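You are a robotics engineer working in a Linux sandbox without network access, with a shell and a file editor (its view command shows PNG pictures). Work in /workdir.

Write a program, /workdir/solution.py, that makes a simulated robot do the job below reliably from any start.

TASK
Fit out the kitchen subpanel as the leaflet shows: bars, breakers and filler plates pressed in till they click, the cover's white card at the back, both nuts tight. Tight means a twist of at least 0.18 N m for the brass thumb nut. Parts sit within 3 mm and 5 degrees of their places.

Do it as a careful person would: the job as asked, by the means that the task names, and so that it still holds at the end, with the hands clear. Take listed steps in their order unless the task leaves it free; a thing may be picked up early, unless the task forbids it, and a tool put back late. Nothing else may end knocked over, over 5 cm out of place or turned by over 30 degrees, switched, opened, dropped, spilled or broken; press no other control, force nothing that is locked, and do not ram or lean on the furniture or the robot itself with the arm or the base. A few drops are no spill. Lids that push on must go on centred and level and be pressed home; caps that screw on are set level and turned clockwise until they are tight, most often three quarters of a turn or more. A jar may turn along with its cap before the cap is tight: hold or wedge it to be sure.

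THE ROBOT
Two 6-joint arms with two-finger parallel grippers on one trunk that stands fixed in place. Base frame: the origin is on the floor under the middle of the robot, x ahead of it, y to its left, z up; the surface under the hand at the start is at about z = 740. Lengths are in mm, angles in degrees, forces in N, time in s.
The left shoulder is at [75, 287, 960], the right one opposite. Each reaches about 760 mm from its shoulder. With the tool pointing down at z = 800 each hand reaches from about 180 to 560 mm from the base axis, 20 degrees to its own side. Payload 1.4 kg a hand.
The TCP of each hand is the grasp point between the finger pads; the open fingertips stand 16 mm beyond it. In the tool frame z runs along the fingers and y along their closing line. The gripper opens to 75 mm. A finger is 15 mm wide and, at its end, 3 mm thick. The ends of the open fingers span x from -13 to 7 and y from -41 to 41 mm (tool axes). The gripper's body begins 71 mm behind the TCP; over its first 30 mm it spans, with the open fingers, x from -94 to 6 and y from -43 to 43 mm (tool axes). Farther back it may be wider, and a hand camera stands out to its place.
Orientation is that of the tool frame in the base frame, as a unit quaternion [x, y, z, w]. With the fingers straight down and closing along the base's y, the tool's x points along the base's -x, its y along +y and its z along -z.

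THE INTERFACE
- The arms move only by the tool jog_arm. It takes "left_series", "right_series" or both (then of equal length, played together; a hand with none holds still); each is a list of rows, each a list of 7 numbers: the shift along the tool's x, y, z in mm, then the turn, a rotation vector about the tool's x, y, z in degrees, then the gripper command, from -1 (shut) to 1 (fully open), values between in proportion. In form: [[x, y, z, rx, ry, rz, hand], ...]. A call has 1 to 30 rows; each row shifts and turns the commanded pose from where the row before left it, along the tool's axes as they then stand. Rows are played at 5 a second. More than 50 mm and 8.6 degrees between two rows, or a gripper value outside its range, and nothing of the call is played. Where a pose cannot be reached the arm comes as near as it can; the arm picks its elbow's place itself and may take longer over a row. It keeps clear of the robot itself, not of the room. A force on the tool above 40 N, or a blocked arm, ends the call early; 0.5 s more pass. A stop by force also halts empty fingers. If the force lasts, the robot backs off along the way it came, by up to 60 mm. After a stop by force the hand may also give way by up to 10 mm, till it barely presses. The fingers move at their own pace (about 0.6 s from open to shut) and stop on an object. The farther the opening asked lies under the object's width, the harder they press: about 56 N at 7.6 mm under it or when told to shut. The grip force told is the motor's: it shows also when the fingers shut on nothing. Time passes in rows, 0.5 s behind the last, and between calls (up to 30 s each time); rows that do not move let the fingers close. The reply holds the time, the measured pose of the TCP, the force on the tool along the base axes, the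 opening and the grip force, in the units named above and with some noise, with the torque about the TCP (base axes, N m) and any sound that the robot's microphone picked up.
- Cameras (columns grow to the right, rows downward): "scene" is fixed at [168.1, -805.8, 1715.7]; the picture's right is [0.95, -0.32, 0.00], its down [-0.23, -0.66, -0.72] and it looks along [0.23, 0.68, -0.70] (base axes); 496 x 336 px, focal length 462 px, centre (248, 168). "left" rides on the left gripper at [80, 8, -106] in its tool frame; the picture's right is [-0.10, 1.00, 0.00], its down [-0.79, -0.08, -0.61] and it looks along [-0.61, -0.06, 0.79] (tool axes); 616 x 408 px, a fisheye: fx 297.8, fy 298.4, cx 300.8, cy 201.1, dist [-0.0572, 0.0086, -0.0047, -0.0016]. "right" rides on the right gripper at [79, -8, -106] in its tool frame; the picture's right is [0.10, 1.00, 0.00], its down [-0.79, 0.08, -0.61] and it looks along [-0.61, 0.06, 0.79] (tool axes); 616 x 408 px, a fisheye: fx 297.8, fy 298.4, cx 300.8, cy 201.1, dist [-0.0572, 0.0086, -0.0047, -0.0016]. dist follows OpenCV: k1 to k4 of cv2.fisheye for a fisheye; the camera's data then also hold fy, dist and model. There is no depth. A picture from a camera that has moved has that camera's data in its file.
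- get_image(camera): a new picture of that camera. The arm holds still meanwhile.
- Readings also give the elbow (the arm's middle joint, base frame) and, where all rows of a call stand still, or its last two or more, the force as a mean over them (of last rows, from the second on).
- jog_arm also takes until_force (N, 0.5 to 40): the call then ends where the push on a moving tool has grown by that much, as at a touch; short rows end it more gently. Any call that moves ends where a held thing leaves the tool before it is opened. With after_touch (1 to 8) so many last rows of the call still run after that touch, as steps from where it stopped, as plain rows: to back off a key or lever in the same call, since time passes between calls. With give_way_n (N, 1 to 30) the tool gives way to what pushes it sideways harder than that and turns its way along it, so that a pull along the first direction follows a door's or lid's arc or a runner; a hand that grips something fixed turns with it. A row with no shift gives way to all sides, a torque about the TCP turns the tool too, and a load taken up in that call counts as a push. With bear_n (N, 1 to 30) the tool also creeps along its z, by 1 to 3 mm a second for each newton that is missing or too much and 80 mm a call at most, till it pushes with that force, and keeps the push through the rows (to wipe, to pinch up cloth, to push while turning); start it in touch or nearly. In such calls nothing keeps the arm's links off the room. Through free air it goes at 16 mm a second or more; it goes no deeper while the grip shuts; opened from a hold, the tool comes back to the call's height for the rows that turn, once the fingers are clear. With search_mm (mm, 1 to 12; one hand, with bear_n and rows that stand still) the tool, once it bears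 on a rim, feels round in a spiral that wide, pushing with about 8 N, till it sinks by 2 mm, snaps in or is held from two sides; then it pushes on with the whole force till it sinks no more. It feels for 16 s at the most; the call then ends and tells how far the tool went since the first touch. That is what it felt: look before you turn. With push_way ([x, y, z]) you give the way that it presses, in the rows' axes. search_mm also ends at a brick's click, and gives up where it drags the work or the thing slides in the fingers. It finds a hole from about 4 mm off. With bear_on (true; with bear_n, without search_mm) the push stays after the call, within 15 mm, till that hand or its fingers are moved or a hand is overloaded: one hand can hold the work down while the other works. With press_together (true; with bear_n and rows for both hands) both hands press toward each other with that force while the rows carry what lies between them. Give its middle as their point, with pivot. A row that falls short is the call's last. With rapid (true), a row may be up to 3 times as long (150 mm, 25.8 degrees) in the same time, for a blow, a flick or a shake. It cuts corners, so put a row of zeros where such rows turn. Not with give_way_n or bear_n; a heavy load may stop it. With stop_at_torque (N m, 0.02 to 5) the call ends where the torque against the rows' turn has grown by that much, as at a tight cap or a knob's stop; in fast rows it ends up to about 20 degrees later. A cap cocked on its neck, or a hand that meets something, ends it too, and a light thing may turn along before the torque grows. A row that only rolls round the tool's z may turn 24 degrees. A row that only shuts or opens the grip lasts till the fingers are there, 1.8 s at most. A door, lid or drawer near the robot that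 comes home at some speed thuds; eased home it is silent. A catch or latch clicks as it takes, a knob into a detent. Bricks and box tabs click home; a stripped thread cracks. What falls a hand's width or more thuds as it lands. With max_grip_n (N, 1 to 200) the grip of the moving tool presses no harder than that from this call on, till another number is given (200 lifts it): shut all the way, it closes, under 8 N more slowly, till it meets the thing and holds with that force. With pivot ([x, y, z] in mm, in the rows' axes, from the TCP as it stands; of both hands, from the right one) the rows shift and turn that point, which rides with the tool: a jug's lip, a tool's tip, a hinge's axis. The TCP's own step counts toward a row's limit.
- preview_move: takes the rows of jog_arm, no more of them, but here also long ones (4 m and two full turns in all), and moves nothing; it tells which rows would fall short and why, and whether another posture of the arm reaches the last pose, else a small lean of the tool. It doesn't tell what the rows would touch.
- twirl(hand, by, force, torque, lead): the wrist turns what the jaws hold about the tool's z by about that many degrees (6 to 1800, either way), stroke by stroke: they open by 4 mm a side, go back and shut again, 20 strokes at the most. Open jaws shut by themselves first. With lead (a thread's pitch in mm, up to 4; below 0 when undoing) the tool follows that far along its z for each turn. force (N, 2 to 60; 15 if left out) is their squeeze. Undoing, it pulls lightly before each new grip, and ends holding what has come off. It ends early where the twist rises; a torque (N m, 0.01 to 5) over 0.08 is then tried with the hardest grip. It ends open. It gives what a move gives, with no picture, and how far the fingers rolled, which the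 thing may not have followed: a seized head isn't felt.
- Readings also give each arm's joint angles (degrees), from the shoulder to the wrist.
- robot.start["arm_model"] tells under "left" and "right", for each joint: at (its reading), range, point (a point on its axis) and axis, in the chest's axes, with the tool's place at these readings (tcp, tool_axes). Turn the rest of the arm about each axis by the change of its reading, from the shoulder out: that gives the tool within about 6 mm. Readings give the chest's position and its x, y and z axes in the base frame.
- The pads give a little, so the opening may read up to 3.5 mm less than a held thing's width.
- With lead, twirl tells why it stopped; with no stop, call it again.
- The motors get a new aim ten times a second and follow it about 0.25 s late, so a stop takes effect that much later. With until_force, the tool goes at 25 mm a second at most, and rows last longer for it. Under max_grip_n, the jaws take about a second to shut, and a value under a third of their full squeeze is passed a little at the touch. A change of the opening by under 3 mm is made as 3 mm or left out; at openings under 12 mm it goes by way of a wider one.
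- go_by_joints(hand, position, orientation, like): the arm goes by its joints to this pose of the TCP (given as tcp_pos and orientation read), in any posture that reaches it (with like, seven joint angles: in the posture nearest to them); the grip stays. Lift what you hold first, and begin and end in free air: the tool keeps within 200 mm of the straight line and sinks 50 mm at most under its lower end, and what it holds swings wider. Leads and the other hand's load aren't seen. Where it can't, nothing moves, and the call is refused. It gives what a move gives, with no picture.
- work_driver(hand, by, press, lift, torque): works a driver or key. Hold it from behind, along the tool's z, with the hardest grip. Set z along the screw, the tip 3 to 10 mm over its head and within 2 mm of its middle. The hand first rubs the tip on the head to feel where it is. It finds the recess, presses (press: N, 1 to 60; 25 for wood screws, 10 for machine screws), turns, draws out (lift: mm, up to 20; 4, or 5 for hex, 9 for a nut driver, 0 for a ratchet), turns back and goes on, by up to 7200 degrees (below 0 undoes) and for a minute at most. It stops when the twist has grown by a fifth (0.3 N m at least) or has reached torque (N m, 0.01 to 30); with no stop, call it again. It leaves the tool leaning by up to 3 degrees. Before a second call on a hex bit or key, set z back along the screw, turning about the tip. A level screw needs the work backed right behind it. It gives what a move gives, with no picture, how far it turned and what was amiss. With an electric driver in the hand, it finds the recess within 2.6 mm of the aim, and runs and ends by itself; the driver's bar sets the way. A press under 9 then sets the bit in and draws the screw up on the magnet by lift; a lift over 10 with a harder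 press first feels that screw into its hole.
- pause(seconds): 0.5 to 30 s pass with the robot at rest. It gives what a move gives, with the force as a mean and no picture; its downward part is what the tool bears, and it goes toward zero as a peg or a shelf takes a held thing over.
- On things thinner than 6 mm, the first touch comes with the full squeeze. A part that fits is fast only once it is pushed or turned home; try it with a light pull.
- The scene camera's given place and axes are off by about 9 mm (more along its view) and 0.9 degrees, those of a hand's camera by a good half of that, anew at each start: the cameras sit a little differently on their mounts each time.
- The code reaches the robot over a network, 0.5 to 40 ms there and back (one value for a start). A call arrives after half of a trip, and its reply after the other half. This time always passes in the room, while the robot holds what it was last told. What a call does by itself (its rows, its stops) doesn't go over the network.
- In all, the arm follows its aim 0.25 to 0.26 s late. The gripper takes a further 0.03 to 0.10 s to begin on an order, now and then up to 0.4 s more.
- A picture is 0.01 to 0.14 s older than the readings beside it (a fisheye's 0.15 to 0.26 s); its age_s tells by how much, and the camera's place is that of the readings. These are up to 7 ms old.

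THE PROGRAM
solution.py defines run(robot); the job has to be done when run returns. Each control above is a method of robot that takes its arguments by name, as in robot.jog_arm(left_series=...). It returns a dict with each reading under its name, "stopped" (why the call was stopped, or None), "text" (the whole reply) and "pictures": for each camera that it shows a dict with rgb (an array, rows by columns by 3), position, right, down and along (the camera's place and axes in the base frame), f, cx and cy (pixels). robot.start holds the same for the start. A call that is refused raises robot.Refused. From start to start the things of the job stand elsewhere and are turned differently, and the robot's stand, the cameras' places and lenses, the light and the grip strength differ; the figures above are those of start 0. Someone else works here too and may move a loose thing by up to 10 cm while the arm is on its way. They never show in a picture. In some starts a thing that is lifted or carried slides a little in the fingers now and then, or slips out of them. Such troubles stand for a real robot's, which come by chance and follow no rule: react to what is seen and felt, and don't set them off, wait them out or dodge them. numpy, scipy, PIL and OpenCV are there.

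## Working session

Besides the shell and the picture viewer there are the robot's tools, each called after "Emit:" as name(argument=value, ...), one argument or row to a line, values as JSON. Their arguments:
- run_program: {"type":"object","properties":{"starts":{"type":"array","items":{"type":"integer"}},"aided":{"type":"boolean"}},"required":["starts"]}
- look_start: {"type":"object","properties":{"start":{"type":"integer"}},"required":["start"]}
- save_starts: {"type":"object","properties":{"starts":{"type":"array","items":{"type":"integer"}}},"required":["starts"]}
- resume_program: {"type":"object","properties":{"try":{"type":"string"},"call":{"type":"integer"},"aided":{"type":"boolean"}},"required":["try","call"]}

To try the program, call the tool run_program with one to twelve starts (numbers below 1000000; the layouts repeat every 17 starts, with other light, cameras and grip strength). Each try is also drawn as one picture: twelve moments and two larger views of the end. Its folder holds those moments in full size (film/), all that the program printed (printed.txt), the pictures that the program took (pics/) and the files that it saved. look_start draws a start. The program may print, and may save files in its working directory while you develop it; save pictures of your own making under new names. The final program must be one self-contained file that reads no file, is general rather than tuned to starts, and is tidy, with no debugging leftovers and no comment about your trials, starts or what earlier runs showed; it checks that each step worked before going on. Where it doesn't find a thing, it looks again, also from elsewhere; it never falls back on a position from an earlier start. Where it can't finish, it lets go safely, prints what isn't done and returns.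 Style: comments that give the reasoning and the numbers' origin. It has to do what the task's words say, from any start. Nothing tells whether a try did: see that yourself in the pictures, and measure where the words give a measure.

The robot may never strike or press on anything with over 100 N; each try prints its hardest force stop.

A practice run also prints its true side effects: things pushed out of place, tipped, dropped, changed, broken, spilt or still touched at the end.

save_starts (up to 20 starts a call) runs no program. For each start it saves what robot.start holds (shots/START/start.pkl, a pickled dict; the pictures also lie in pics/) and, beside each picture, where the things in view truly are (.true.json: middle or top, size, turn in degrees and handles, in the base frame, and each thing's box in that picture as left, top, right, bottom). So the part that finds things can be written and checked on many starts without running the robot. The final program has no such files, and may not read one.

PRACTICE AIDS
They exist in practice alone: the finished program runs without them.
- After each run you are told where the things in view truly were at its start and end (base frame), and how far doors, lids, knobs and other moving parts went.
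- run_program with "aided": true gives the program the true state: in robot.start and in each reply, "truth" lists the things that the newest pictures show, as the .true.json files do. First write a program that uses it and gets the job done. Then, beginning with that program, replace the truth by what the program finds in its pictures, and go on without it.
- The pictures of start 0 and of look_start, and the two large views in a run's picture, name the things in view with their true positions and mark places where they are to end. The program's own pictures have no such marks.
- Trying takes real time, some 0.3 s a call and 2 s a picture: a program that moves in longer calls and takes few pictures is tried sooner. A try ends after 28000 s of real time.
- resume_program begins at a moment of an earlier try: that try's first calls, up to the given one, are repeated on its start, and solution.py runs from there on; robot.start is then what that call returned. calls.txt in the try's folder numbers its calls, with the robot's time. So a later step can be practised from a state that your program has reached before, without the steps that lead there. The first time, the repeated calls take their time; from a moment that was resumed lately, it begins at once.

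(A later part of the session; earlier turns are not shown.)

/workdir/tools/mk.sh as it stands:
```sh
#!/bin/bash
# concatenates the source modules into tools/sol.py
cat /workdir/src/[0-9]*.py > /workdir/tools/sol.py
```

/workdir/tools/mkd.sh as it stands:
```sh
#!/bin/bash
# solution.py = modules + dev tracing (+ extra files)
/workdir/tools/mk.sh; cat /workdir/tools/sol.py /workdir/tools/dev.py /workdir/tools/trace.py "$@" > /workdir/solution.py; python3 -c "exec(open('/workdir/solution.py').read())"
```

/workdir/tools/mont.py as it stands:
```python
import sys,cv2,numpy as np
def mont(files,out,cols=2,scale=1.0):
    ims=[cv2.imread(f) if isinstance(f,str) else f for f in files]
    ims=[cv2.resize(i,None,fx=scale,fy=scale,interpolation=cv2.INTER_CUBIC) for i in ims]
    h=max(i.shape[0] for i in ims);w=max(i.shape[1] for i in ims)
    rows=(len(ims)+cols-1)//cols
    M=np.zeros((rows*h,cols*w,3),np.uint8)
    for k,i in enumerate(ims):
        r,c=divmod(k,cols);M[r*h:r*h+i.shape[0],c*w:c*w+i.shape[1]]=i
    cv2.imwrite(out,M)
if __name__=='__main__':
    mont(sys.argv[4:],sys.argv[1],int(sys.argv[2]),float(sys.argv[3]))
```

```bash
cd /workdir && cat tools/sv.py tools/t12.py tools/t16.py tools/t17.py tools/pp.sh; ls v | head -80; grep -h INSTALL runs/025_start5/log.txt
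```

```text
import glob,pickle,os,sys
os.system('/workdir/tools/mk.sh');exec(open('/workdir/tools/sol.py').read());exec(open('/workdir/tools/dev.py').read())
log=print
from base import truth
class Fake:
    def __init__(s,st): s.start=st
def load(k):
    st,out=pickle.load(open(glob.glob('/workdir/runs/01[78]_start%d/survey.pkl'%(102+k))[0],'rb'))
    w=World(Fake(st));V=[]
    for side,p,op,sl in out:
        a=w.arms[side];a.opening,a.slack=op,sl;V.append(View(p,a))
    return w,V
def ortho(v,z=740,x0=100,x1=1100,y0=-700,y1=1100,s=2.5):
    xs,ys=np.meshgrid(np.arange(x1,x0,-s),np.arange(y1,y0,-s),indexing='ij');P=np.stack([xs,ys,xs*0+z],-1).reshape(-1,3)
    c=carry(inverse(v.pose),P);px=v.project(c);ok=v.clear[v.cells(px)]
    return v.image[v.cells(px)].reshape(*xs.shape,3),(ok/np.linalg.norm(c,axis=1)).reshape(xs.shape)
exec(open('sv.py').read())
from mont import mont
def err(th,tr):
    c=[t for t in tr if tname(t['name'])==th.name]
    if not c: return ''
    t=min(c,key=lambda t:np.linalg.norm(t['centre']-th.middle))
    tilt=np.degrees(np.arccos(np.clip(th.pose[2,2],-1,1)))
    return '%s yaw %.0f/%.0f tilt %.0f/%.0f'%(th.middle-t['centre'],heading(th.pose[:3,0]),t['yaw'],tilt,t['tilt'])
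for k in map(int,sys.argv[1:]):
    w,V=load(k);t0=time.time();tr=truth(k);print('== layout',k)
    for a in w.arms.values(): a.find_mount([v for v in V if v.arm is a][:4])
    for th in w.things:
        w.dbg=[]
        ok=w.locate_first(V) if th is w.enclosure else w.locate_carrier(V) if th is w.carrier else w.locate(th,V)
        if ok and th.pose[2,2]>.997 and not th.kind.large and 0: th.lay((0,0,1),TABLE+BOARD+th.shape.middle[2])
        print('%-14s'%th.name,'|'.join(w.dbg),'#',err(th,tr) if ok else 'MISSING','t%.0f'%(time.time()-t0),flush=True)
    pickle.dump([(t.name,t.local) for t in w.things],open('../v/det%d.pkl'%k,'wb'))
    mont([draw(w,V[i],1) for i in (0,1,3,4,5,7,9,10,11)],'../v/d%d.png'%k,3,1)
exec(open('sv.py').read())
def world(k):
    st,out=pickle.load(open(glob.glob('/workdir/runs/01[78]_start%d/survey.pkl'%(102+k))[0],'rb'))
    w=World(Fake(st));tr=truth(k);w.lost=set()
    for th,(n,P) in zip(w.things,pickle.load(open('../v/det%d.pkl'%k,'rb'))): th.local=P
    for th in w.things:
        c=[t for t in tr if tname(t['name'])==th.name]
        if c and not(k==5 and th.name=='filler'):
            t=min(c,key=lambda t:np.linalg.norm(t['centre']-th.middle));d=t['centre']-th.middle
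            if th.pose[2,2]<.9 and abs(d[2])<2.5: d[2]=0
            th.local=shift(*d)@th.local
    for th in w.things:
        if th.kind.large: th.local=shift(*th.pose[:2,3],TABLE)@turn(Z,heading(th.pose[:3,0]))
        else:
            if k==5 and th.name=='filler' and th.pose[2,2]<.5: th.local=shift(0,-55,0)@w.named('filler')[0].local
            if th.pose[2,2]>.94:
                z=min((740,749),key=lambda z:abs(th.pose[2,3]-z));th.local=shift(*th.pose[:2,3],z)@turn(Z,heading(th.pose[:3,0]))
    return w
SL=lambda i:shift((i-5.5)*19,0,8.5)
def job(w):
    E=w.enclosure;out=(E.pose[:2,3]-w.arms['left'].base[:2,3])@E.pose[:2,0]>0
    B=[('black breaker',SL(1.5)),('red breaker',SL(3)),('red breaker',SL(4)),('yellow breaker',SL(5)),('blue breaker',SL(7)),('green breaker',SL(8)),('blue breaker',SL(9))]
    J=[('neutral bar',shift(0,66,4),25),('ground bar',shift(0,-66,4),25)]+[(n,p,55) for n,p in (B if out else B[::-1])]
    return J+[('cover',shift(z=RIM),25),('nut',shift(*STUD,RIM+2.5),25),('nut',shift(*-STUD,RIM+2.5),25),('filler',shift(9.5,0,51),20),('filler',shift(85.5,0,51),20)]
if __name__=='__main__':
  for k in map(int,sys.argv[1:]):
    w=world(k);E=w.enclosure;t0=time.time();print('== layout',k);hops=0
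    for name,S,rise in job(w):
        th=min((t for t in w.named(name) if t.parent is None),key=lambda t:np.linalg.norm(t.middle-E.middle));s='%-8s'%name[:8];t1=time.time()
        for n in range(6):
            r=Router(w,th,collections.Counter());h=r.first_hop(E.pose@S@th.kind.sameness,rise);up=0
            if not h and 'bar' in name and th.pose[2,2]<.5: h=r.righting_hop();s+=' RIGHT';up=1
            if not h: s+=' NOPLAN';break
            tl=lambda T:np.degrees(np.arccos(-T[2,2]))
            s+=' %s%d[t%d>%d%s]'%(h.arm.side[0].upper(),h.family,tl(th.pose@h.approach),tl(h.target@h.grasp),' sk%d'%gap(h.grasp,h.approach)[1] if gap(h.grasp,h.approach)[0]>0.01 else '');hops+=1
            th.local=h.target
            if up and h.target[2,2]>.8: th.local=shift(*h.target[:2,3],h.target[2,3]-4.5)@turn(Z,heading(h.target[:3,0]))
            if h.final: break
            s+='(%d,%d,%d)'%tuple(th.pose[:3,3])
        th.local,th.parent=S,E
        print(s,'%.1fs'%(time.time()-t1),flush=True)
    print('hops',hops,'%.0fs'%(time.time()-t0))
__name__='x';exec(open('t16.py').read())
from mont import mont
ims=[]
for arg in sys.argv[1:]:
    k,nm=arg.split(':');w=world(int(k));E=w.enclosure
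    for name,S,rise in job(w):
        th=min((t for t in w.named(name) if t.parent is None),key=lambda t:np.linalg.norm(t.middle-E.middle))
        if name.startswith(nm):
            r=Router(w,th,collections.Counter());h=r.first_hop(E.pose@S@th.kind.sameness,rise)
            if not h:
                g=r.grasps;T=th.pose@g.pose;print(arg,th.middle,'tilt',np.degrees(np.arccos(th.pose[2,2])).round(),'axes',th.pose[:3,:3].T.round(1).tolist(),len(T))
                for a in r.arms:
                    ok=strain(a,T,15)<np.inf;rr=np.linalg.norm(th.middle[:2]-a.base[:2,3])
                    print(' ',a.side,'r%.0f h%.0f'%(rr,heading(th.middle-a.base[:3,3])),'ik',ok.sum(),end=' ')
                    if ok.any():
                        pc=r.terrain.clearance(carry(T[ok],skin(PALM,500)),10);fc=r.terrain.clearance(finger_points(T[ok],np.linspace(g.width[ok],r.openings[ok],3).T),1)
                        b=np.argsort(-np.minimum(pc-4,fc-1))[:4]
                        print([(int(g.family[ok][i]),int(np.degrees(np.arccos(-T[ok][i,2,2]))),round(float(pc[i]),1),round(float(fc[i]),1)) for i in b],end='')
                    print()
                H=r.terrain.heights.copy();r.terrain.stamp(th.shape,th.pose);i,j=r.terrain.cells(th.middle);sl=np.s_[max(i-200,0):i+200,j-200:j+200]
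                im=cv2.applyColorMap(np.uint8(np.clip((r.terrain.heights[sl]-740)*3,0,255)),cv2.COLORMAP_VIRIDIS);im[(r.terrain.heights>H)[sl]]//=np.uint8([4,2,1]);im[...,2][(r.terrain.heights>H)[sl]]=255
                ims.append(cv2.putText(np.ascontiguousarray(im[::-1,::-1]),arg,(5,20),0,.7,(255,255,255),2))
        th.local,th.parent=S,E
mont(ims,'../v/a.png',4,1)
(timeout 550 python3 t16.py 0 1 2 3 4 5 6 7 8 > ../v/p1.txt 2>&1) & sleep 2; timeout 550 python3 t16.py 9 10 11 12 13 14 15 16 > ../v/p2.txt 2>&1; wait
DRAW
a.png
b.png
c.png
cal_022_start1.pkl
cal_022_start5.pkl
cams.pkl
col.pkl
d.txt
d0.png
d1.png
d1.txt
d10.png
d11.png
d12.png
d13.png
d14.png
d15.png
d16.png
d2.png
d2.txt
d3.png
d4.png
d5.png
d6.png
d7.png
d8.png
d9.png
det0.pkl
det1.pkl
det10.pkl
det11.pkl
det12.pkl
det13.pkl
det14.pkl
det15.pkl
det16.pkl
det2.pkl
det3.pkl
det4.pkl
det5.pkl
det6.pkl
det7.pkl
det8.pkl
det9.pkl
dim.json
finger.pkl
m.png
p1.txt
p2.txt
poses.pkl
prof
INSTALL neutral bar [30 t47 c53] 370MB
INSTALL ground bar [70 t141 c63] 470MB
INSTALL black breaker [143 t238 c78] 470MB
INSTALL red breaker [177 t283 c86] 470MB
INSTALL red breaker [214 t326 c93] 470MB
INSTALL yellow breaker [243 t367 c100] 470MB
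INSTALL blue breaker [327 t464 c121] 470MB
INSTALL green breaker [362 t511 c130] 470MB
INSTALL blue breaker [391 t550 c138] 470MB
INSTALL cover [418 t584 c144] 470MB
INSTALL nut [455 t640 c162] 470MB
INSTALL nut [611 t961 c210] 575MB
INSTALL filler [749 t1218 c238] 575MB
INSTALL filler [792 t1270 c249] 575MB
```

```bash
cd /workdir && tools/mkd.sh && df -h /workdir | tail -1 && du -sh runs runs/025_start5 && rm -f runs/025_start1/ck_[12]*_look.pkl
```

```text
/dev/vda        252G  3.4G   78G   5% /
1.8G	runs
```

Emit:
run_program(
  starts=[0,1,2,3,4,6,7,8],
  aided=true,
)

```text
start 0: the program ran to its end; ended at 1591 s after 906 calls; force stops 4, the hardest at 40 N; side effects: none; picture: runs/027_start0/film.png
truly, at the start (base frame, mm): subpanel enclosure middle [463.0, 160.0, 775.0], turned -96.0 degrees; subpanel cover middle [539.0, 494.0, 753.0], turned 90.0 degrees; black double breaker middle [361.0, -59.0, 782.0], turned -7.0 degrees; red single breaker middle [448.0, -66.0, 782.0], turned 87.0 degrees; red single breaker middle [404.0, -184.0, 782.0], turned -91.0 degrees; yellow single breaker middle [515.0, -160.0, 782.0], turned -91.0 degrees; blue single breaker middle [405.0, -129.0, 782.0], turned -91.0 degrees; green single breaker middle [516.0, -107.0, 782.0], turned -91.0 degrees; blue single breaker middle [403.0, -239.0, 782.0], turned -91.0 degrees; white neutral bar middle [591.0, -107.0, 761.0], turned -91.0 degrees; green ground bar middle [628.0, -214.0, 761.0], turned -91.0 degrees; white filler plate middle [505.0, -207.0, 756.0], turned -91.0 degrees; white filler plate middle [504.0, -257.0, 756.0], turned -91.0 degrees; brass thumb nut middle [580.0, -249.0, 757.0], turned -91.0 degrees; brass thumb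 nut middle [691.0, 27.0, 748.0], turned -166.0 degrees; breaker carrier middle [500.0, -152.0, 748.0], turned -91.0 degrees
truly, at the end (base frame, mm): subpanel enclosure middle [464.0, 160.0, 775.0], turned -96.0 degrees; subpanel cover middle [465.0, 161.0, 808.0], turned -96.0 degrees; black double breaker middle [472.0, 235.0, 782.0], turned -96.0 degrees; red single breaker middle [469.0, 207.0, 782.0], turned -96.0 degrees; red single breaker middle [467.0, 188.0, 782.0], turned -97.0 degrees; yellow single breaker middle [465.0, 169.0, 782.0], turned -96.0 degrees; blue single breaker middle [461.0, 131.0, 782.0], turned -96.0 degrees; green single breaker middle [459.0, 112.0, 782.0], turned -96.0 degrees; blue single breaker middle [457.0, 94.0, 782.0], turned -96.0 degrees; white filler plate middle [505.0, -207.0, 756.0], turned -91.0 degrees; white filler plate middle [504.0, -257.0, 756.0], turned -91.0 degrees; brass thumb nut middle [396.0, 279.0, 805.0], turned 5.0 degrees; brass thumb nut middle [532.0, 40.0, 811.0], turned -98.0 degrees; breaker carrier middle [500.0, -152.0, 748.0], turned -91.0 degrees
neutral bar: no way to bring it to its place
cover: the hand didn't get down
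nut: the nut isn't where it was
nut: the nut isn't where it was
nut: stopped in row 2 (left hand): the force on the tool passed its limit at 40 N (the readings are from after the stop); the commanded pose is now the measured one
nut: the hand didn't get down
nut: stopped in row 1 (left hand): the force on the tool passed its limit at 40 N (the readings are from after the stop); the commanded pose is now the measured one
nut: it doesn't go home
nut: the cover isn't where it was
nut: the cover isn't where it was
nut: no way to bring it to its place
nut: no way to bring it to its place
nut: no way to bring it to its place
nut: no way to bring it to its place
nut: no way to bring it to its place
nut: no way to bring it to its place
nut: no way to bring it to its place
Not done: nut, filler, filler

start 1: the program ran to its end; ended at 1007 s after 548 calls; force stops 0; side effects: none; picture: runs/027_start1/film.png
truly, at the start (base frame, mm): subpanel enclosure middle [355.0, 49.0, 775.0], turned 3.0 degrees; subpanel cover middle [388.0, 440.0, 753.0], turned -18.0 degrees; black double breaker middle [295.0, -127.0, 782.0], turned -90.0 degrees; red single breaker middle [405.0, -117.0, 782.0], turned -90.0 degrees; red single breaker middle [295.0, -250.0, 782.0], turned -90.0 degrees; yellow single breaker middle [405.0, -223.0, 782.0], turned -90.0 degrees; blue single breaker middle [295.0, -195.0, 782.0], turned -90.0 degrees; green single breaker middle [405.0, -170.0, 782.0], turned -90.0 degrees; blue single breaker middle [295.0, -305.0, 782.0], turned -90.0 degrees; white neutral bar middle [480.0, -168.0, 761.0], turned -90.0 degrees; green ground bar middle [553.0, -248.0, 756.0], turned -154.0 degrees; white filler plate middle [397.0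, -270.0, 756.0], turned -90.0 degrees; white filler plate middle [397.0, -320.0, 756.0], turned -90.0 degrees; brass thumb nut middle [497.0, -312.0, 757.0], turned -168.0 degrees; brass thumb nut middle [544.0, 5.0, 748.0], turned 57.0 degrees; breaker carrier middle [390.0, -215.0, 748.0], turned -90.0 degrees
truly, at the end (base frame, mm): subpanel enclosure middle [355.0, 49.0, 775.0], turned 3.0 degrees; subpanel cover middle [354.0, 49.0, 808.0], turned 3.0 degrees; black double breaker middle [279.0, 45.0, 782.0], turned 3.0 degrees; red single breaker middle [307.0, 47.0, 782.0], turned 2.0 degrees; red single breaker middle [326.0, 48.0, 782.0], turned 3.0 degrees; yellow single breaker middle [345.0, 49.0, 782.0], turned 2.0 degrees; blue single breaker middle [383.0, 51.0, 782.0], turned 3.0 degrees; green single breaker middle [402.0, 52.0, 782.0], turned 3.0 degrees; blue single breaker middle [421.0, 53.0, 782.0], turned 3.0 degrees; white filler plate middle [439.0, 54.0, 799.0], turned 3.0 degrees; brass thumb nut middle [462.0, 135.0, 805.0], turned 139.0 degrees; brass thumb nut middle [247.0, -36.0, 805.0], turned 51.0 degrees; breaker carrier middle [390.0, -215.0, 748.0], turned -90.0 degrees
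The subpanel is fitted out.

start 2: the program ran to its end; ended at 1782 s after 1042 calls; force stops 0; side effects: none; picture: runs/027_start2/film.png
truly, at the start (base frame, mm): subpanel enclosure middle [364.0, 197.0, 775.0], turned -120.0 degrees; subpanel cover middle [369.0, 555.0, 753.0], turned 75.0 degrees; black double breaker middle [292.0, -32.0, 782.0], turned -89.0 degrees; red single breaker middle [402.0, -20.0, 782.0], turned -89.0 degrees; red single breaker middle [295.0, -155.0, 782.0], turned -89.0 degrees; yellow single breaker middle [404.0, -125.0, 782.0], turned -89.0 degrees; blue single breaker middle [210.0, -90.0, 753.0], turned -179.0 degrees; green single breaker middle [403.0, -72.0, 782.0], turned -89.0 degrees; blue single breaker middle [296.0, -210.0, 782.0], turned -89.0 degrees; white neutral bar middle [478.0, -69.0, 761.0], turned -89.0 degrees; green ground bar middle [520.0, -175.0, 761.0], turned -89.0 degrees; white filler plate middle [397.0, -173.0, 756.0], turned -89.0 degrees; white filler plate middle [398.0, -223.0, 756.0], turned -89.0 degrees; brass thumb nut middle [474.0, -211.0, 757.0], turned -89.0 degrees; brass thumb nut middle [517.0, -7.0, 757.0], turned 57.0 degrees; breaker carrier middle [389.0, -118.0, 748.0], turned -89.0 degrees
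truly, at the end (base frame, mm): subpanel enclosure middle [364.0, 197.0, 775.0], turned -120.0 degrees; subpanel cover middle [365.0, 197.0, 808.0], turned -120.0 degrees; black double breaker middle [402.0, 263.0, 782.0], turned -120.0 degrees; red single breaker middle [378.0, 222.0, 782.0], turned -121.0 degrees; red single breaker middle [388.0, 238.0, 782.0], turned -120.0 degrees; yellow single breaker middle [369.0, 205.0, 782.0], turned -120.0 degrees; blue single breaker middle [331.0, 139.0, 782.0], turned -120.0 degrees; green single breaker middle [340.0, 156.0, 782.0], turned -120.0 degrees; blue single breaker middle [350.0, 172.0, 782.0], turned -120.0 degrees; white filler plate middle [360.0, 189.0, 799.0], turned -120.0 degrees; brass thumb nut middle [351.0, 334.0, 805.0], turned -109.0 degrees; breaker carrier middle [389.0, -118.0, 748.0], turned -89.0 degrees
neutral bar: it doesn't go home
neutral bar: it doesn't go home
green breaker: the green breaker slipped out of the fingers
blue breaker: the blue breaker slipped out of the fingers
blue breaker: the blue breaker isn't where it was
yellow breaker: the hand didn't get down
yellow breaker: the hand didn't get down
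yellow breaker: the hand didn't get down
red breaker: the red breaker slipped out of the fingers
The subpanel is fitted out.

start 3: the program ran to its end; ended at 1993 s after 1116 calls; force stops 0; side effects: wj brk red a on the floor; picture: runs/027_start3/film.png
truly, at the start (base frame, mm): subpanel enclosure middle [484.0, 159.0, 775.0], turned -163.0 degrees; subpanel cover middle [493.0, 462.0, 753.0], turned 94.0 degrees; black double breaker middle [395.0, -127.0, 782.0], turned -90.0 degrees; red single breaker middle [484.0, -42.0, 749.0], turned -54.0 degrees; red single breaker middle [395.0, -250.0, 782.0], turned -90.0 degrees; yellow single breaker middle [505.0, -223.0, 782.0], turned -90.0 degrees; blue single breaker middle [395.0, -195.0, 782.0], turned -90.0 degrees; green single breaker middle [505.0, -170.0, 782.0], turned -90.0 degrees; blue single breaker middle [395.0, -305.0, 782.0], turned -90.0 degrees; white neutral bar middle [580.0, -168.0, 761.0], turned -90.0 degrees; green ground bar middle [676.0, -286.0, 748.0], turned -62.0 degrees; white filler plate middle [497.0, -270.0, 756.0], turned -90.0 degrees; white filler plate middle [497.0, -320.0, 756.0], turned -90.0 degrees; brass thumb nut middle [600.0, -285.0, 757.0], turned 58.0 degrees; brass thumb nut middle [623.0, -80.0, 752.0], turned -91.0 degrees; breaker carrier middle [490.0, -215.0, 748.0], turned -90.0 degrees
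truly, at the end (base frame, mm): subpanel enclosure middle [484.0, 159.0, 775.0], turned -163.0 degrees; subpanel cover middle [493.0, 462.0, 753.0], turned 94.0 degrees; black double breaker middle [557.0, 181.0, 782.0], turned -162.0 degrees; red single breaker middle [423.0, -1160.0, 9.0], turned -168.0 degrees; red single breaker middle [529.0, 173.0, 782.0], turned -163.0 degrees; yellow single breaker middle [493.0, 162.0, 782.0], turned -163.0 degrees; green single breaker middle [439.0, 145.0, 782.0], turned -163.0 degrees; blue single breaker middle [457.0, 151.0, 782.0], turned -163.0 degrees; white neutral bar middle [503.0, 96.0, 756.0], turned -164.0 degrees; green ground bar middle [465.0, 222.0, 756.0], turned -163.0 degrees; white filler plate middle [497.0, -271.0, 756.0], turned -90.0 degrees; white filler plate middle [497.0, -321.0, 756.0], turned -90.0 degrees; brass thumb nut middle [600.0, -285.0, 757.0], turned 59.0 degrees; brass thumb nut middle [623.0, -80.0, 752.0], turned -91.0 degrees; breaker carrier middle [490.0, -216.0, 748.0], turned -90.0 degrees
ground bar: no way to bring it to its place
yellow breaker: it doesn't go home
yellow breaker: the yellow breaker slipped out of the fingers
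red breaker: the hand didn't get down
red breaker: the hand didn't get down
red breaker: the hand didn't get down
red breaker: the hand didn't get down
red breaker: the hand didn't get down
red breaker: the red breaker slipped out of the fingers
red breaker: no way to bring it to its place
red breaker: no way to bring it to its place
red breaker: no way to bring it to its place
red breaker: no way to bring it to its place
red breaker: no way to bring it to its place
red breaker: no way to bring it to its place
red breaker: no way to bring it to its place
Not done: red breaker, cover, nut, nut, filler, filler

start 4: the program ran to its end; ended at 1723 s after 1072 calls; force stops 2, the hardest at 40 N; side effects: none; picture: runs/027_start4/film.png
truly, at the start (base frame, mm): subpanel enclosure middle [471.0, 130.0, 775.0], turned 8.0 degrees; subpanel cover middle [487.0, 421.0, 753.0], turned 11.0 degrees; black double breaker middle [324.0, -109.0, 765.0], turned 179.0 degrees; red single breaker middle [495.0, -59.0, 753.0], turned 89.0 degrees; red single breaker middle [393.0, -252.0, 782.0], turned -91.0 degrees; yellow single breaker middle [504.0, -226.0, 782.0], turned -91.0 degrees; blue single breaker middle [394.0, -197.0, 782.0], turned -91.0 degrees; green single breaker middle [504.0, -173.0, 782.0], turned -91.0 degrees; blue single breaker middle [393.0, -307.0, 782.0], turned -91.0 degrees; white neutral bar middle [579.0, -173.0, 761.0], turned -91.0 degrees; green ground bar middle [653.0, -250.0, 755.0], turned -115.0 degrees; white filler plate middle [495.0, -273.0, 756.0], turned -91.0 degrees; white filler plate middle [495.0, -323.0, 756.0], turned -91.0 degrees; brass thumb nut middle [571.0, -314.0, 757.0], turned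 -91.0 degrees; brass thumb nut middle [637.0, -31.0, 748.0], turned 71.0 degrees; breaker carrier middle [489.0, -218.0, 748.0], turned -91.0 degrees
truly, at the end (base frame, mm): subpanel enclosure middle [471.0, 130.0, 775.0], turned 8.0 degrees; subpanel cover middle [472.0, 130.0, 808.0], turned 8.0 degrees; black double breaker middle [395.0, 120.0, 782.0], turned 8.0 degrees; red single breaker middle [424.0, 124.0, 782.0], turned 8.0 degrees; red single breaker middle [443.0, 127.0, 782.0], turned 7.0 degrees; yellow single breaker middle [461.0, 129.0, 782.0], turned 8.0 degrees; blue single breaker middle [499.0, 134.0, 782.0], turned 7.0 degrees; green single breaker middle [518.0, 137.0, 782.0], turned 7.0 degrees; blue single breaker middle [537.0, 139.0, 782.0], turned 8.0 degrees; white filler plate middle [481.0, 131.0, 799.0], turned -173.0 degrees; white filler plate middle [557.0, 141.0, 799.0], turned 8.0 degrees; brass thumb nut middle [571.0, 224.0, 805.0], turned -154.0 degrees; breaker carrier middle [489.0, -218.0, 748.0], turned -91.0 degrees
ground bar: no way to bring it to its place
ground bar: the ground bar slipped out of the fingers
ground bar: the ground bar isn't where it was
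ground bar: the ground bar slipped out of the fingers
filler: stopped in row 3 (left hand): the force on the tool passed its limit at 40 N (the readings are from after the stop); the commanded pose is now the measured one
filler: stopped in row 4 (left hand): the force on the tool passed its limit at 40 N (the readings are from after the stop); the commanded pose is now the measured one
The subpanel is fitted out.

start 6: the program ran to its end; ended at 389 s after 227 calls; force stops 0; side effects: none; picture: runs/027_start6/film.png
truly, at the start (base frame, mm): subpanel enclosure middle [366.0, 122.0, 775.0], turned -85.0 degrees; subpanel cover middle [438.0, 499.0, 753.0], turned -78.0 degrees; black double breaker middle [295.0, -77.0, 782.0], turned -90.0 degrees; red single breaker middle [405.0, -67.0, 782.0], turned -90.0 degrees; red single breaker middle [295.0, -200.0, 782.0], turned -90.0 degrees; yellow single breaker middle [405.0, -173.0, 782.0], turned -90.0 degrees; blue single breaker middle [295.0, -145.0, 782.0], turned -90.0 degrees; green single breaker middle [405.0, -120.0, 782.0], turned -90.0 degrees; blue single breaker middle [295.0, -255.0, 782.0], turned -90.0 degrees; white neutral bar middle [480.0, -118.0, 761.0], turned -90.0 degrees; green ground bar middle [578.0, -203.0, 748.0], turned 96.0 degrees; white filler plate middle [375.0, -222.0, 756.0], turned -176.0 degrees; white filler plate middle [397.0, -270.0, 756.0], turned -90.0 degrees; brass thumb nut middle [451.0, -257.0, 757.0], turned -23.0 degrees; brass thumb nut middle [527.0, -20.0, 753.0], turned 177.0 degrees; breaker carrier middle [390.0, -165.0, 748.0], turned -90.0 degrees
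truly, at the end (base frame, mm): subpanel enclosure middle [366.0, 122.0, 775.0], turned -85.0 degrees; subpanel cover middle [438.0, 499.0, 753.0], turned -78.0 degrees; black double breaker middle [295.0, -77.0, 782.0], turned -90.0 degrees; red single breaker middle [405.0, -67.0, 782.0], turned -90.0 degrees; red single breaker middle [295.0, -200.0, 782.0], turned -90.0 degrees; yellow single breaker middle [405.0, -173.0, 782.0], turned -90.0 degrees; blue single breaker middle [295.0, -145.0, 782.0], turned -90.0 degrees; green single breaker middle [405.0, -120.0, 782.0], turned -90.0 degrees; blue single breaker middle [295.0, -255.0, 782.0], turned -90.0 degrees; white neutral bar middle [432.0, 128.0, 756.0], turned -85.0 degrees; green ground bar middle [604.0, -193.0, 748.0], turned 101.0 degrees; white filler plate middle [375.0, -222.0, 756.0], turned -176.0 degrees; white filler plate middle [397.0, -270.0, 756.0], turned -90.0 degrees; brass thumb nut middle [451.0, -257.0, 757.0], turned -23.0 degrees; brass thumb nut middle [527.0, -20.0, 753.0], turned 177.0 degrees; breaker carrier middle [390.0, -165.0, 748.0], turned -90.0 degrees
ground bar: the ground bar isn't where it was
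ground bar: no way to bring it to its place
ground bar: the hand didn't get down
ground bar: the hand didn't get down
ground bar: the fingers closed to 0 mm on the ground bar, not 22
ground bar: the fingers closed to 0 mm on the ground bar, not 22
ground bar: the fingers closed to 0 mm on the ground bar, not 22
ground bar: the fingers closed to 0 mm on the ground bar, not 22
ground bar: the hand didn't get down
ground bar: the hand didn't get down
ground bar: the hand didn't get down
Not done: ground bar, black breaker, red breaker, red breaker, yellow breaker, blue breaker, green breaker, blue breaker, cover, nut, nut, filler, filler

start 7: the program ran to its end; ended at 1963 s after 1179 calls; force stops 1, the hardest at 40 N; side effects: none; picture: runs/027_start7/film.png
truly, at the start (base frame, mm): subpanel enclosure middle [520.0, 284.0, 775.0], turned 7.0 degrees; subpanel cover middle [483.0, 610.0, 753.0], turned -32.0 degrees; black double breaker middle [329.0, 48.0, 768.0], turned 161.0 degrees; red single breaker middle [422.0, 87.0, 754.0], turned 90.0 degrees; red single breaker middle [395.0, -100.0, 782.0], turned -90.0 degrees; yellow single breaker middle [505.0, -73.0, 782.0], turned -90.0 degrees; blue single breaker middle [395.0, -45.0, 782.0], turned -90.0 degrees; green single breaker middle [505.0, -20.0, 782.0], turned -90.0 degrees; blue single breaker middle [395.0, -155.0, 782.0], turned -90.0 degrees; white neutral bar middle [580.0, -18.0, 761.0], turned -90.0 degrees; green ground bar middle [648.0, -97.0, 757.0], turned -115.0 degrees; white filler plate middle [474.0, -122.0, 756.0], turned 100.0 degrees; white filler plate middle [497.0, -170.0, 756.0], turned -90.0 degrees; brass thumb nut middle [565.0, -148.0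, 757.0], turned -46.0 degrees; brass thumb nut middle [646.0, 75.0, 753.0], turned -16.0 degrees; breaker carrier middle [490.0, -65.0, 748.0], turned -90.0 degrees
truly, at the end (base frame, mm): subpanel enclosure middle [520.0, 284.0, 775.0], turned 7.0 degrees; subpanel cover middle [521.0, 283.0, 808.0], turned 7.0 degrees; black double breaker middle [444.0, 275.0, 782.0], turned 7.0 degrees; red single breaker middle [472.0, 278.0, 782.0], turned 7.0 degrees; red single breaker middle [491.0, 281.0, 782.0], turned 7.0 degrees; yellow single breaker middle [510.0, 283.0, 782.0], turned 6.0 degrees; blue single breaker middle [548.0, 288.0, 782.0], turned 6.0 degrees; green single breaker middle [567.0, 290.0, 782.0], turned 7.0 degrees; blue single breaker middle [586.0, 292.0, 782.0], turned 7.0 degrees; white filler plate middle [530.0, 285.0, 799.0], turned -173.0 degrees; white filler plate middle [606.0, 294.0, 799.0], turned 7.0 degrees; brass thumb nut middle [621.0, 377.0, 805.0], turned -18.0 degrees; brass thumb nut middle [418.0, 191.0, 805.0], turned -22.0 degrees
neutral bar: no way to bring it to its place
neutral bar: no way to bring it to its place
neutral bar: no way to bring it to its place
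neutral bar: the neutral bar isn't where it was
ground bar: no way to bring it to its place
ground bar: the hand didn't get down
ground bar: no way to bring it to its place
ground bar: the hand didn't get down
neutral bar: no way to bring it to its place
red breaker: the red breaker slipped out of the fingers
red breaker: the hand didn't get down
cover: stopped in row 6 (left hand): the force on the tool passed its limit at 40 N (the readings are from after the stop); the commanded pose is now the measured one
cover: it doesn't go home
cover: no way to bring it to its place
The subpanel is fitted out.

start 8: the program ran to its end; ended at 1621 s after 1008 calls; force stops 0; side effects: none; picture: runs/027_start8/film.png
truly, at the start (base frame, mm): subpanel enclosure middle [481.0, 209.0, 775.0], turned -49.0 degrees; subpanel cover middle [517.0, 570.0, 753.0], turned -106.0 degrees; black double breaker middle [395.0, -27.0, 782.0], turned -90.0 degrees; red single breaker middle [505.0, -17.0, 782.0], turned -90.0 degrees; red single breaker middle [395.0, -150.0, 782.0], turned -90.0 degrees; yellow single breaker middle [505.0, -123.0, 782.0], turned -90.0 degrees; blue single breaker middle [395.0, -95.0, 782.0], turned -90.0 degrees; green single breaker middle [505.0, -70.0, 782.0], turned -90.0 degrees; blue single breaker middle [395.0, -205.0, 782.0], turned -90.0 degrees; white neutral bar middle [580.0, -68.0, 761.0], turned -90.0 degrees; green ground bar middle [707.0, -149.0, 748.0], turned 82.0 degrees; white filler plate middle [497.0, -170.0, 756.0], turned -90.0 degrees; white filler plate middle [497.0, -220.0, 756.0], turned -90.0 degrees; brass thumb nut middle [573.0, -210.0, 757.0], turned -90.0 degrees; brass thumb nut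 middle [623.0, -30.0, 757.0], turned -90.0 degrees; breaker carrier middle [490.0, -115.0, 748.0], turned -90.0 degrees
truly, at the end (base frame, mm): subpanel enclosure middle [481.0, 209.0, 775.0], turned -49.0 degrees; subpanel cover middle [482.0, 208.0, 808.0], turned -49.0 degrees; black double breaker middle [431.0, 266.0, 782.0], turned -50.0 degrees; red single breaker middle [450.0, 245.0, 782.0], turned -49.0 degrees; red single breaker middle [462.0, 230.0, 782.0], turned -49.0 degrees; yellow single breaker middle [475.0, 216.0, 782.0], turned -49.0 degrees; blue single breaker middle [499.0, 187.0, 782.0], turned -49.0 degrees; green single breaker middle [512.0, 173.0, 782.0], turned -49.0 degrees; blue single breaker middle [524.0, 158.0, 782.0], turned -49.0 degrees; white filler plate middle [488.0, 201.0, 799.0], turned 131.0 degrees; white filler plate middle [538.0, 144.0, 799.0], turned 131.0 degrees; brass thumb nut middle [615.0, 176.0, 805.0], turned 66.0 degrees; brass thumb nut middle [347.0, 241.0, 805.0], turned -89.0 degrees; breaker carrier middle [490.0, -115.0, 748.0], turned -90.0 degrees
blue breaker: the blue breaker slipped out of the fingers
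nut: the nut slipped out of the fingers
filler: it doesn't go home
The subpanel is fitted out.
```

```bash
cd /workdir && grep -v "^    look" runs/027_start6/log.txt | cut -c1-210
```

```text
 SURVEY [0 t0 c1]
   choose True cover [444. 502. 753.] yaw-78 tilt0
   choose True leaflet [701. 185. 872.] yaw-6 tilt0
   choose True red breaker [412. -71. 782.] yaw-90 tilt0
   choose True red breaker [ 302. -204.  783.] yaw-90 tilt0
   choose True blue breaker [ 302. -149.  782.] yaw-90 tilt0
   choose True blue breaker [ 301. -260.  782.] yaw-90 tilt1
   choose True green breaker [ 412. -124.  782.] yaw-90 tilt0
   choose True yellow breaker [ 412. -177.  783.] yaw-90 tilt0
   choose True black breaker [301. -81. 782.] yaw-90 tilt1
   choose True carrier [ 397. -171.  749.] yaw-0 tilt0
   choose True neutral bar [ 487. -124.  760.] yaw90 tilt0
   choose True ground bar [ 585. -209.  749.] yaw-84 tilt86
   choose True filler [ 382. -227.  757.] yaw4 tilt0
   choose True filler [ 404. -275.  757.] yaw89 tilt0
   choose True nut [ 458. -262.  757.] yaw157 tilt0
   choose True nut [535. -24. 754.] yaw-3 tilt90
 surveyed [30 t57 c70] [] [(array([-0.4,  0.3, -0.3, -1.8, -0. ,  0.7]), array([ 0.1, -0.7])), (array([-0.2,  1. , -1.1, -2.5, -0.6, -0.2]), array([-0.2, -1.2]))]
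INSTALL neutral bar [30 t57 c70] 311MB
  plan 0.0s neutral bar [ 487. -124.  760.] yaw90 tilt0 right fam0 tilt30>30 skew0 FINAL
  take [30 t57 c71]
    down [ 1.   0.3 -0.3 -0.1 -0.2  0.1] [2. 0. 0.]
  took True w15.4/15.8 [-1.3 -0.3 -0.6 -0.   1.4 -0.2]
  plan 0.0s neutral bar [ 486. -124.  853.] yaw90 tilt2 right fam-1 tilt30>31 skew0 FINAL
  insert [39 t99 c73] tilt31
      ! 48  heard: snap
    press 24 moved [ 0.4 -0.8 -0.8] [ 3.  4. -0.] True
INSTALL ground bar [52 t117 c76] 311MB
  plan 0.5s ground bar [ 586. -209.  749.] yaw-84 tilt86 right fam2 tilt20>20 skew0 [ 502. -213.  757.] up0.0
  take [52 t117 c77]
 SETBACK [58 t126 c79] the ground bar isn't where it was
 RECOVER [58 t126 c79] ['ground bar']
  plan 0.4s ground bar [ 586. -209.  749.] yaw-85 tilt86 right fam2 tilt4>0 skew0 [ 507. -243.  757.] up0.0
  take [65 t140 c81]
    down [-0.3 -0.5 -0.2 -0.  -0.2  0.2] [-3. -0. -0.]
    follow ground bar
    RETAKE
    follow ground bar
  took True w23.2/22.0 [ 3.1  0.4 -5.7  0.5  3.8 -0.7]
  plan 0.3s ground bar [ 558. -208.  852.] yaw-83 tilt88 None
  plan 3.6s ground bar [ 558. -208.  852.] yaw-83 tilt88 None
  PUT BACK [82 t161 c88]
    press 0 moved [4.5 0.6 9.8] [ 4.  1. -1.] True
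 SETBACK [88 t175 c88] no way to bring it to its place
 RECOVER [88 t175 c88] ['ground bar']
    follow ground bar
    follow ground bar
    follow ground bar
  plan 1.8s ground bar [ 590. -211.  765.] yaw-81 tilt87 right fam2 tilt12>0 skew6 [ 507. -243.  756.] up0.0
  take [94 t184 c91]
    down [ 0.8  0.3  0.6  0.1 -0.2 -0.1] [ 0. -0.  0.]
  took True w12.6/22.0 [ 2.8  2.6 -2.3  1.   2.8  0.4]
  plan 0.3s ground bar [ 580. -203.  855.] yaw-82 tilt83 right fam-1 tilt10>3 skew0 [ 515. -238.  756.] up0.0
  set_down [103 t199 c93]
 SETBACK [113 t216 c95] the hand didn't get down
  plan 0.4s ground bar [ 506. -241.  768.] yaw111 tilt90 right fam-1 tilt6>6 skew0 [ 507. -243.  756.] up0.0
  set_down [113 t216 c95]
    follow ground bar
 SETBACK [122 t227 c96] the hand didn't get down
  PUT BACK [122 t227 c96]
    press 0 moved [1.5 0.2 0.1] [-1.  0.  0.] True
FAILED ground bar
INSTALL ground bar [129 t243 c96] 666MB
 RECOVER [129 t243 c96] ['ground bar']
    follow ground bar
    follow ground bar
    follow ground bar
  plan 2.1s ground bar [ 594. -208.  766.] yaw-72 tilt86 right fam2 tilt14>0 skew4 [ 496. -221.  756.] up0.0
  take [135 t252 c100]
  took False w37.8/22.0 False
  plan 2.2s ground bar [ 600. -205.  765.] yaw-76 tilt87 right fam2 tilt13>0 skew9 [ 519. -219.  756.] up0.0
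  take [137 t257 c103]
    down [ 0.2  0.7  1.1 -0.2 -0.  -0. ] [-1. -0.  1.]
 SETBACK [145 t269 c104] the fingers closed to 0 mm on the ground bar, not 22
  plan 2.0s ground bar [ 600. -204.  765.] yaw-77 tilt87 right fam2 tilt13>0 skew9 [ 492. -220.  756.] up0.0
  take [145 t269 c106]
    down [-0.1 -2.7 -3.   0.2  0.3 -0.2] [-1. -0.  1.]
 SETBACK [156 t284 c108] the fingers closed to 0 mm on the ground bar, not 22
  plan 2.4s ground bar [ 600. -204.  765.] yaw-77 tilt87 right fam2 tilt13>0 skew9 [ 492. -220.  756.] up0.0
  take [156 t284 c110]
    down [ 0.6  2.   2.1 -0.6 -0.1  0.1] [-0. -2. -1.]
 SETBACK [169 t301 c112] the fingers closed to 0 mm on the ground bar, not 22
  plan 2.1s ground bar [ 600. -204.  764.] yaw-77 tilt87 right fam2 tilt13>0 skew9 [ 493. -220.  756.] up0.0
  take [169 t301 c114]
  took False w40.0/22.0 False
  plan 1.9s ground bar [ 607. -202.  764.] yaw-72 tilt87 right fam2 tilt13>0 skew9 [ 493. -220.  756.] up0.0
  take [172 t306 c117]
    down [ 0.1  0.3  1.1  0.2 -0.2  0. ] [-1. -0. -1.]
 SETBACK [182 t320 c119] the fingers closed to 0 mm on the ground bar, not 22
  plan 1.8s ground bar [ 608. -202.  764.] yaw-72 tilt88 right fam2 tilt13>10 skew11 [ 517. -216.  756.] up0.0
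  take [182 t320 c120]
    down [-1.   0.2 -0.1 -0.1  0.1 -0.1] [ 0. -0.  0.]
    reconsider False ground bar [ 601. -207.  852.] yaw102 tilt89 by 8/158
  took True w12.8/22.0 [   6.8   -3.9    5.6   -1.4 -158.    15.4]
  plan 0.3s ground bar [ 601. -207.  852.] yaw102 tilt89 right fam-1 tilt12>16 skew0 [ 502. -212.  756.] up0.0
  set_down [193 t335 c123]
 SETBACK [201 t348 c124] the hand didn't get down
  plan 0.2s ground bar [ 501. -223.  764.] yaw-9 tilt90 right fam-1 tilt15>15 skew0 [ 502. -212.  756.] up0.0
  set_down [201 t348 c124]
 SETBACK [210 t359 c125] the hand didn't get down
  plan 0.3s ground bar [ 500. -224.  764.] yaw-9 tilt90 right fam-1 tilt15>15 skew0 [ 493. -220.  757.] up0.0
  set_down [210 t359 c125]
 SETBACK [219 t370 c126] the hand didn't get down
  PUT BACK [219 t370 c126]
    press 0 moved [-0.7  0.3  0.4] [-2. -1. -0.] True
FAILED ground bar
END [227 t389 c127] [(array([-0.4,  0.4, -0.4, -1.6, -0. ,  0.7]), array([ 0.1, -0.6])), (array([-0.2,  2.4, -0.9, -3.6, -0.6, -0.1]), array([-0.1, -1.5]))]
```

```bash
cd /workdir/runs/027_start6 && awk '/INSTALL ground/{f=1} f' log.txt | head -48 | cut -c1-200; cat ../../tools/mont.py; ls o*.jpg | tr '\n' ' '; python3 ../../tools/mont.py ../../v/a.png 3 0.55 o0055.jpg o0058.jpg o0068.jpg o0070.jpg o0079.jpg o0082.jpg
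```

```text
INSTALL ground bar [52 t117 c76] 311MB
  plan 0.5s ground bar [ 586. -209.  749.] yaw-84 tilt86 right fam2 tilt20>20 skew0 [ 502. -213.  757.] up0.0
  take [52 t117 c77]
    look 54 r d1.0/0.1 lea:31/171 enc:75/54 
    look 56 r d13.4/1.9 lea:9/68 gro:30/90 
    look 58 r d7.9/1.2 lea:29/52 gro:23/123 
 SETBACK [58 t126 c79] the ground bar isn't where it was
 RECOVER [58 t126 c79] ['ground bar']
    look 61 r d2.3/0.3  
    look 63 r d2.4/0.3 enc:71/201 
    look 65 r d1.1/0.2 enc:78/144 
  plan 0.4s ground bar [ 586. -209.  749.] yaw-85 tilt86 right fam2 tilt4>0 skew0 [ 507. -243.  757.] up0.0
  take [65 t140 c81]
    look 67 r d2.2/0.3 red:44/41 
    look 69 r d3.9/0.6  
    look 71 r d4.1/0.8  
    look 73 r d6.5/1.1 fil:48/40 
    down [-0.3 -0.5 -0.2 -0.  -0.2  0.2] [-3. -0. -0.]
    follow ground bar
    RETAKE
    follow ground bar
    look 82 r d3.8/0.9 gro:69/135 red:44/42 hand[-2.9 -5.9  0.4 -0.5 -0.7  3.6]
  took True w23.2/22.0 [ 3.1  0.4 -5.7  0.5  3.8 -0.7]
  plan 0.3s ground bar [ 558. -208.  852.] yaw-83 tilt88 None
  plan 3.6s ground bar [ 558. -208.  852.] yaw-83 tilt88 None
  PUT BACK [82 t161 c88]
    press 0 moved [4.5 0.6 9.8] [ 4.  1. -1.] True
 SETBACK [88 t175 c88] no way to bring it to its place
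 RECOVER [88 t175 c88] ['ground bar']
    follow ground bar
    look 90 r d0.9/0.1  
    follow ground bar
    look 92 r d1.2/0.1 enc:73/202 
    follow ground bar
    look 94 r d0.7/0.1 enc:81/142 
  plan 1.8s ground bar [ 590. -211.  765.] yaw-81 tilt87 right fam2 tilt12>0 skew6 [ 507. -243.  756.] up0.0
  take [94 t184 c91]
    look 96 r d1.2/0.1  
    look 98 r d1.6/0.1 fil:49/43 
    down [ 0.8  0.3  0.6  0.1 -0.2 -0.1] [ 0. -0.  0.]
    look 103 r d0.6/0.1 gro:44/110 hand[-3.7 -0.   2.6 -1.   0.4  1.4]
  took True w12.6/22.0 [ 2.8  2.6 -2.3  1.   2.8  0.4]
  plan 0.3s ground bar [ 580. -203.  855.] yaw-82 tilt83 right fam-1 tilt10>3 skew0 [ 515. -238.  756.] up0.0
  set_down [103 t199 c93]
    look 105 r d1.6/0.2 lea:34/140 gro:34/109 fil:42/83 hand[-0. -0.  0.  0.  0.  0.]
    look 107 r d1.9/0.2 lea:21/112 gro:35/109 hand[-0. -0.  0.  0.  0.  0.]
    look 109 r d0.8/0.1 lea:21/109 gro:40/104 fil:49/90 hand[-0.5  2.   0.7 -0.2 -0.9  2.8]
 SETBACK [113 t216 c95] the hand didn't get down
import sys,cv2,numpy as np
def mont(files,out,cols=2,scale=1.0):
    ims=[cv2.imread(f) if isinstance(f,str) else f for f in files]
    ims=[cv2.resize(i,None,fx=scale,fy=scale,interpolation=cv2.INTER_CUBIC) for i in ims]
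    h=max(i.shape[0] for i in ims);w=max(i.shape[1] for i in ims)
    rows=(len(ims)+cols-1)//cols
    M=np.zeros((rows*h,cols*w,3),np.uint8)
    for k,i in enumerate(ims):
        r,c=divmod(k,cols);M[r*h:r*h+i.shape[0],c*w:c*w+i.shape[1]]=i
    cv2.imwrite(out,M)
if __name__=='__main__':
    mont(sys.argv[4:],sys.argv[1],int(sys.argv[2]),float(sys.argv[3]))
o0032.jpg o0034.jpg o0039.jpg o0041.jpg o0043.jpg o0045.jpg o0047.jpg o0052.jpg o0054.jpg o0056.jpg o0058.jpg o0061.jpg o0063.jpg o0065.jpg o0067.jpg o0069.jpg o0071.jpg o0073.jpg o0082.jpg o0090.jpg o0092.jpg o0094.jpg o0096.jpg o0098.jpg o0103.jpg o0105.jpg o0107.jpg o0109.jpg o0116.jpg o0118.jpg o0131.jpg o0133.jpg o0135.jpg o0137.jpg o0139.jpg o0141.jpg o0148.jpg o0150.jpg o0159.jpg o0161.jpg o0163.jpg o0172.jpg o0174.jpg o0176.jpg o0186.jpg o0188.jpg o0193.jpg o0195.jpg o0197.jpg o0204.jpg o0206.jpg o0213.jpg o0215.jpg [ WARN:0@0.014] global loadsave.cpp:275 findDecoder imread_('o0055.jpg'): can't open/read file: check file path/integrity
[ WARN:0@0.025] global loadsave.cpp:275 findDecoder imread_('o0068.jpg'): can't open/read file: check file path/integrity
[ WARN:0@0.025] global loadsave.cpp:275 findDecoder imread_('o0070.jpg'): can't open/read file: check file path/integrity
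[ WARN:0@0.025] global loadsave.cpp:275 findDecoder imread_('o0079.jpg'): can't open/read file: check file path/integrity
Traceback (most recent call last):
  File "/workdir/runs/027_start6/../../tools/mont.py", line 12, in <module>
    mont(sys.argv[4:],sys.argv[1],int(sys.argv[2]),float(sys.argv[3]))
    ~~~~^^^^^^^^^^^^^^^^^^^^^^^^^^^^^^^^^^^^^^^^^^^^^^^^^^^^^^^^^^^^^^
  File "/workdir/runs/027_start6/../../tools/mont.py", line 4, in mont
    ims=[cv2.resize(i,None,fx=scale,fy=scale,interpolation=cv2.INTER_CUBIC) for i in ims]
         ~~~~~~~~~~^^^^^^^^^^^^^^^^^^^^^^^^^^^^^^^^^^^^^^^^^^^^^^^^^^^^^^^^
cv2.error: OpenCV(4.12.0) /io/opencv/modules/imgproc/src/resize.cpp:4208: error: (-215:Assertion failed) !ssize.empty() in function 'resize'
```

```bash
cd /workdir/runs/027_start6 && python3 ../../tools/mont.py ../../v/a.png 3 0.55 o0054.jpg o0056.jpg o0058.jpg o0073.jpg o0082.jpg o0090.jpg o0094.jpg o0098.jpg o0103.jpg
```

```text
(no output)
```

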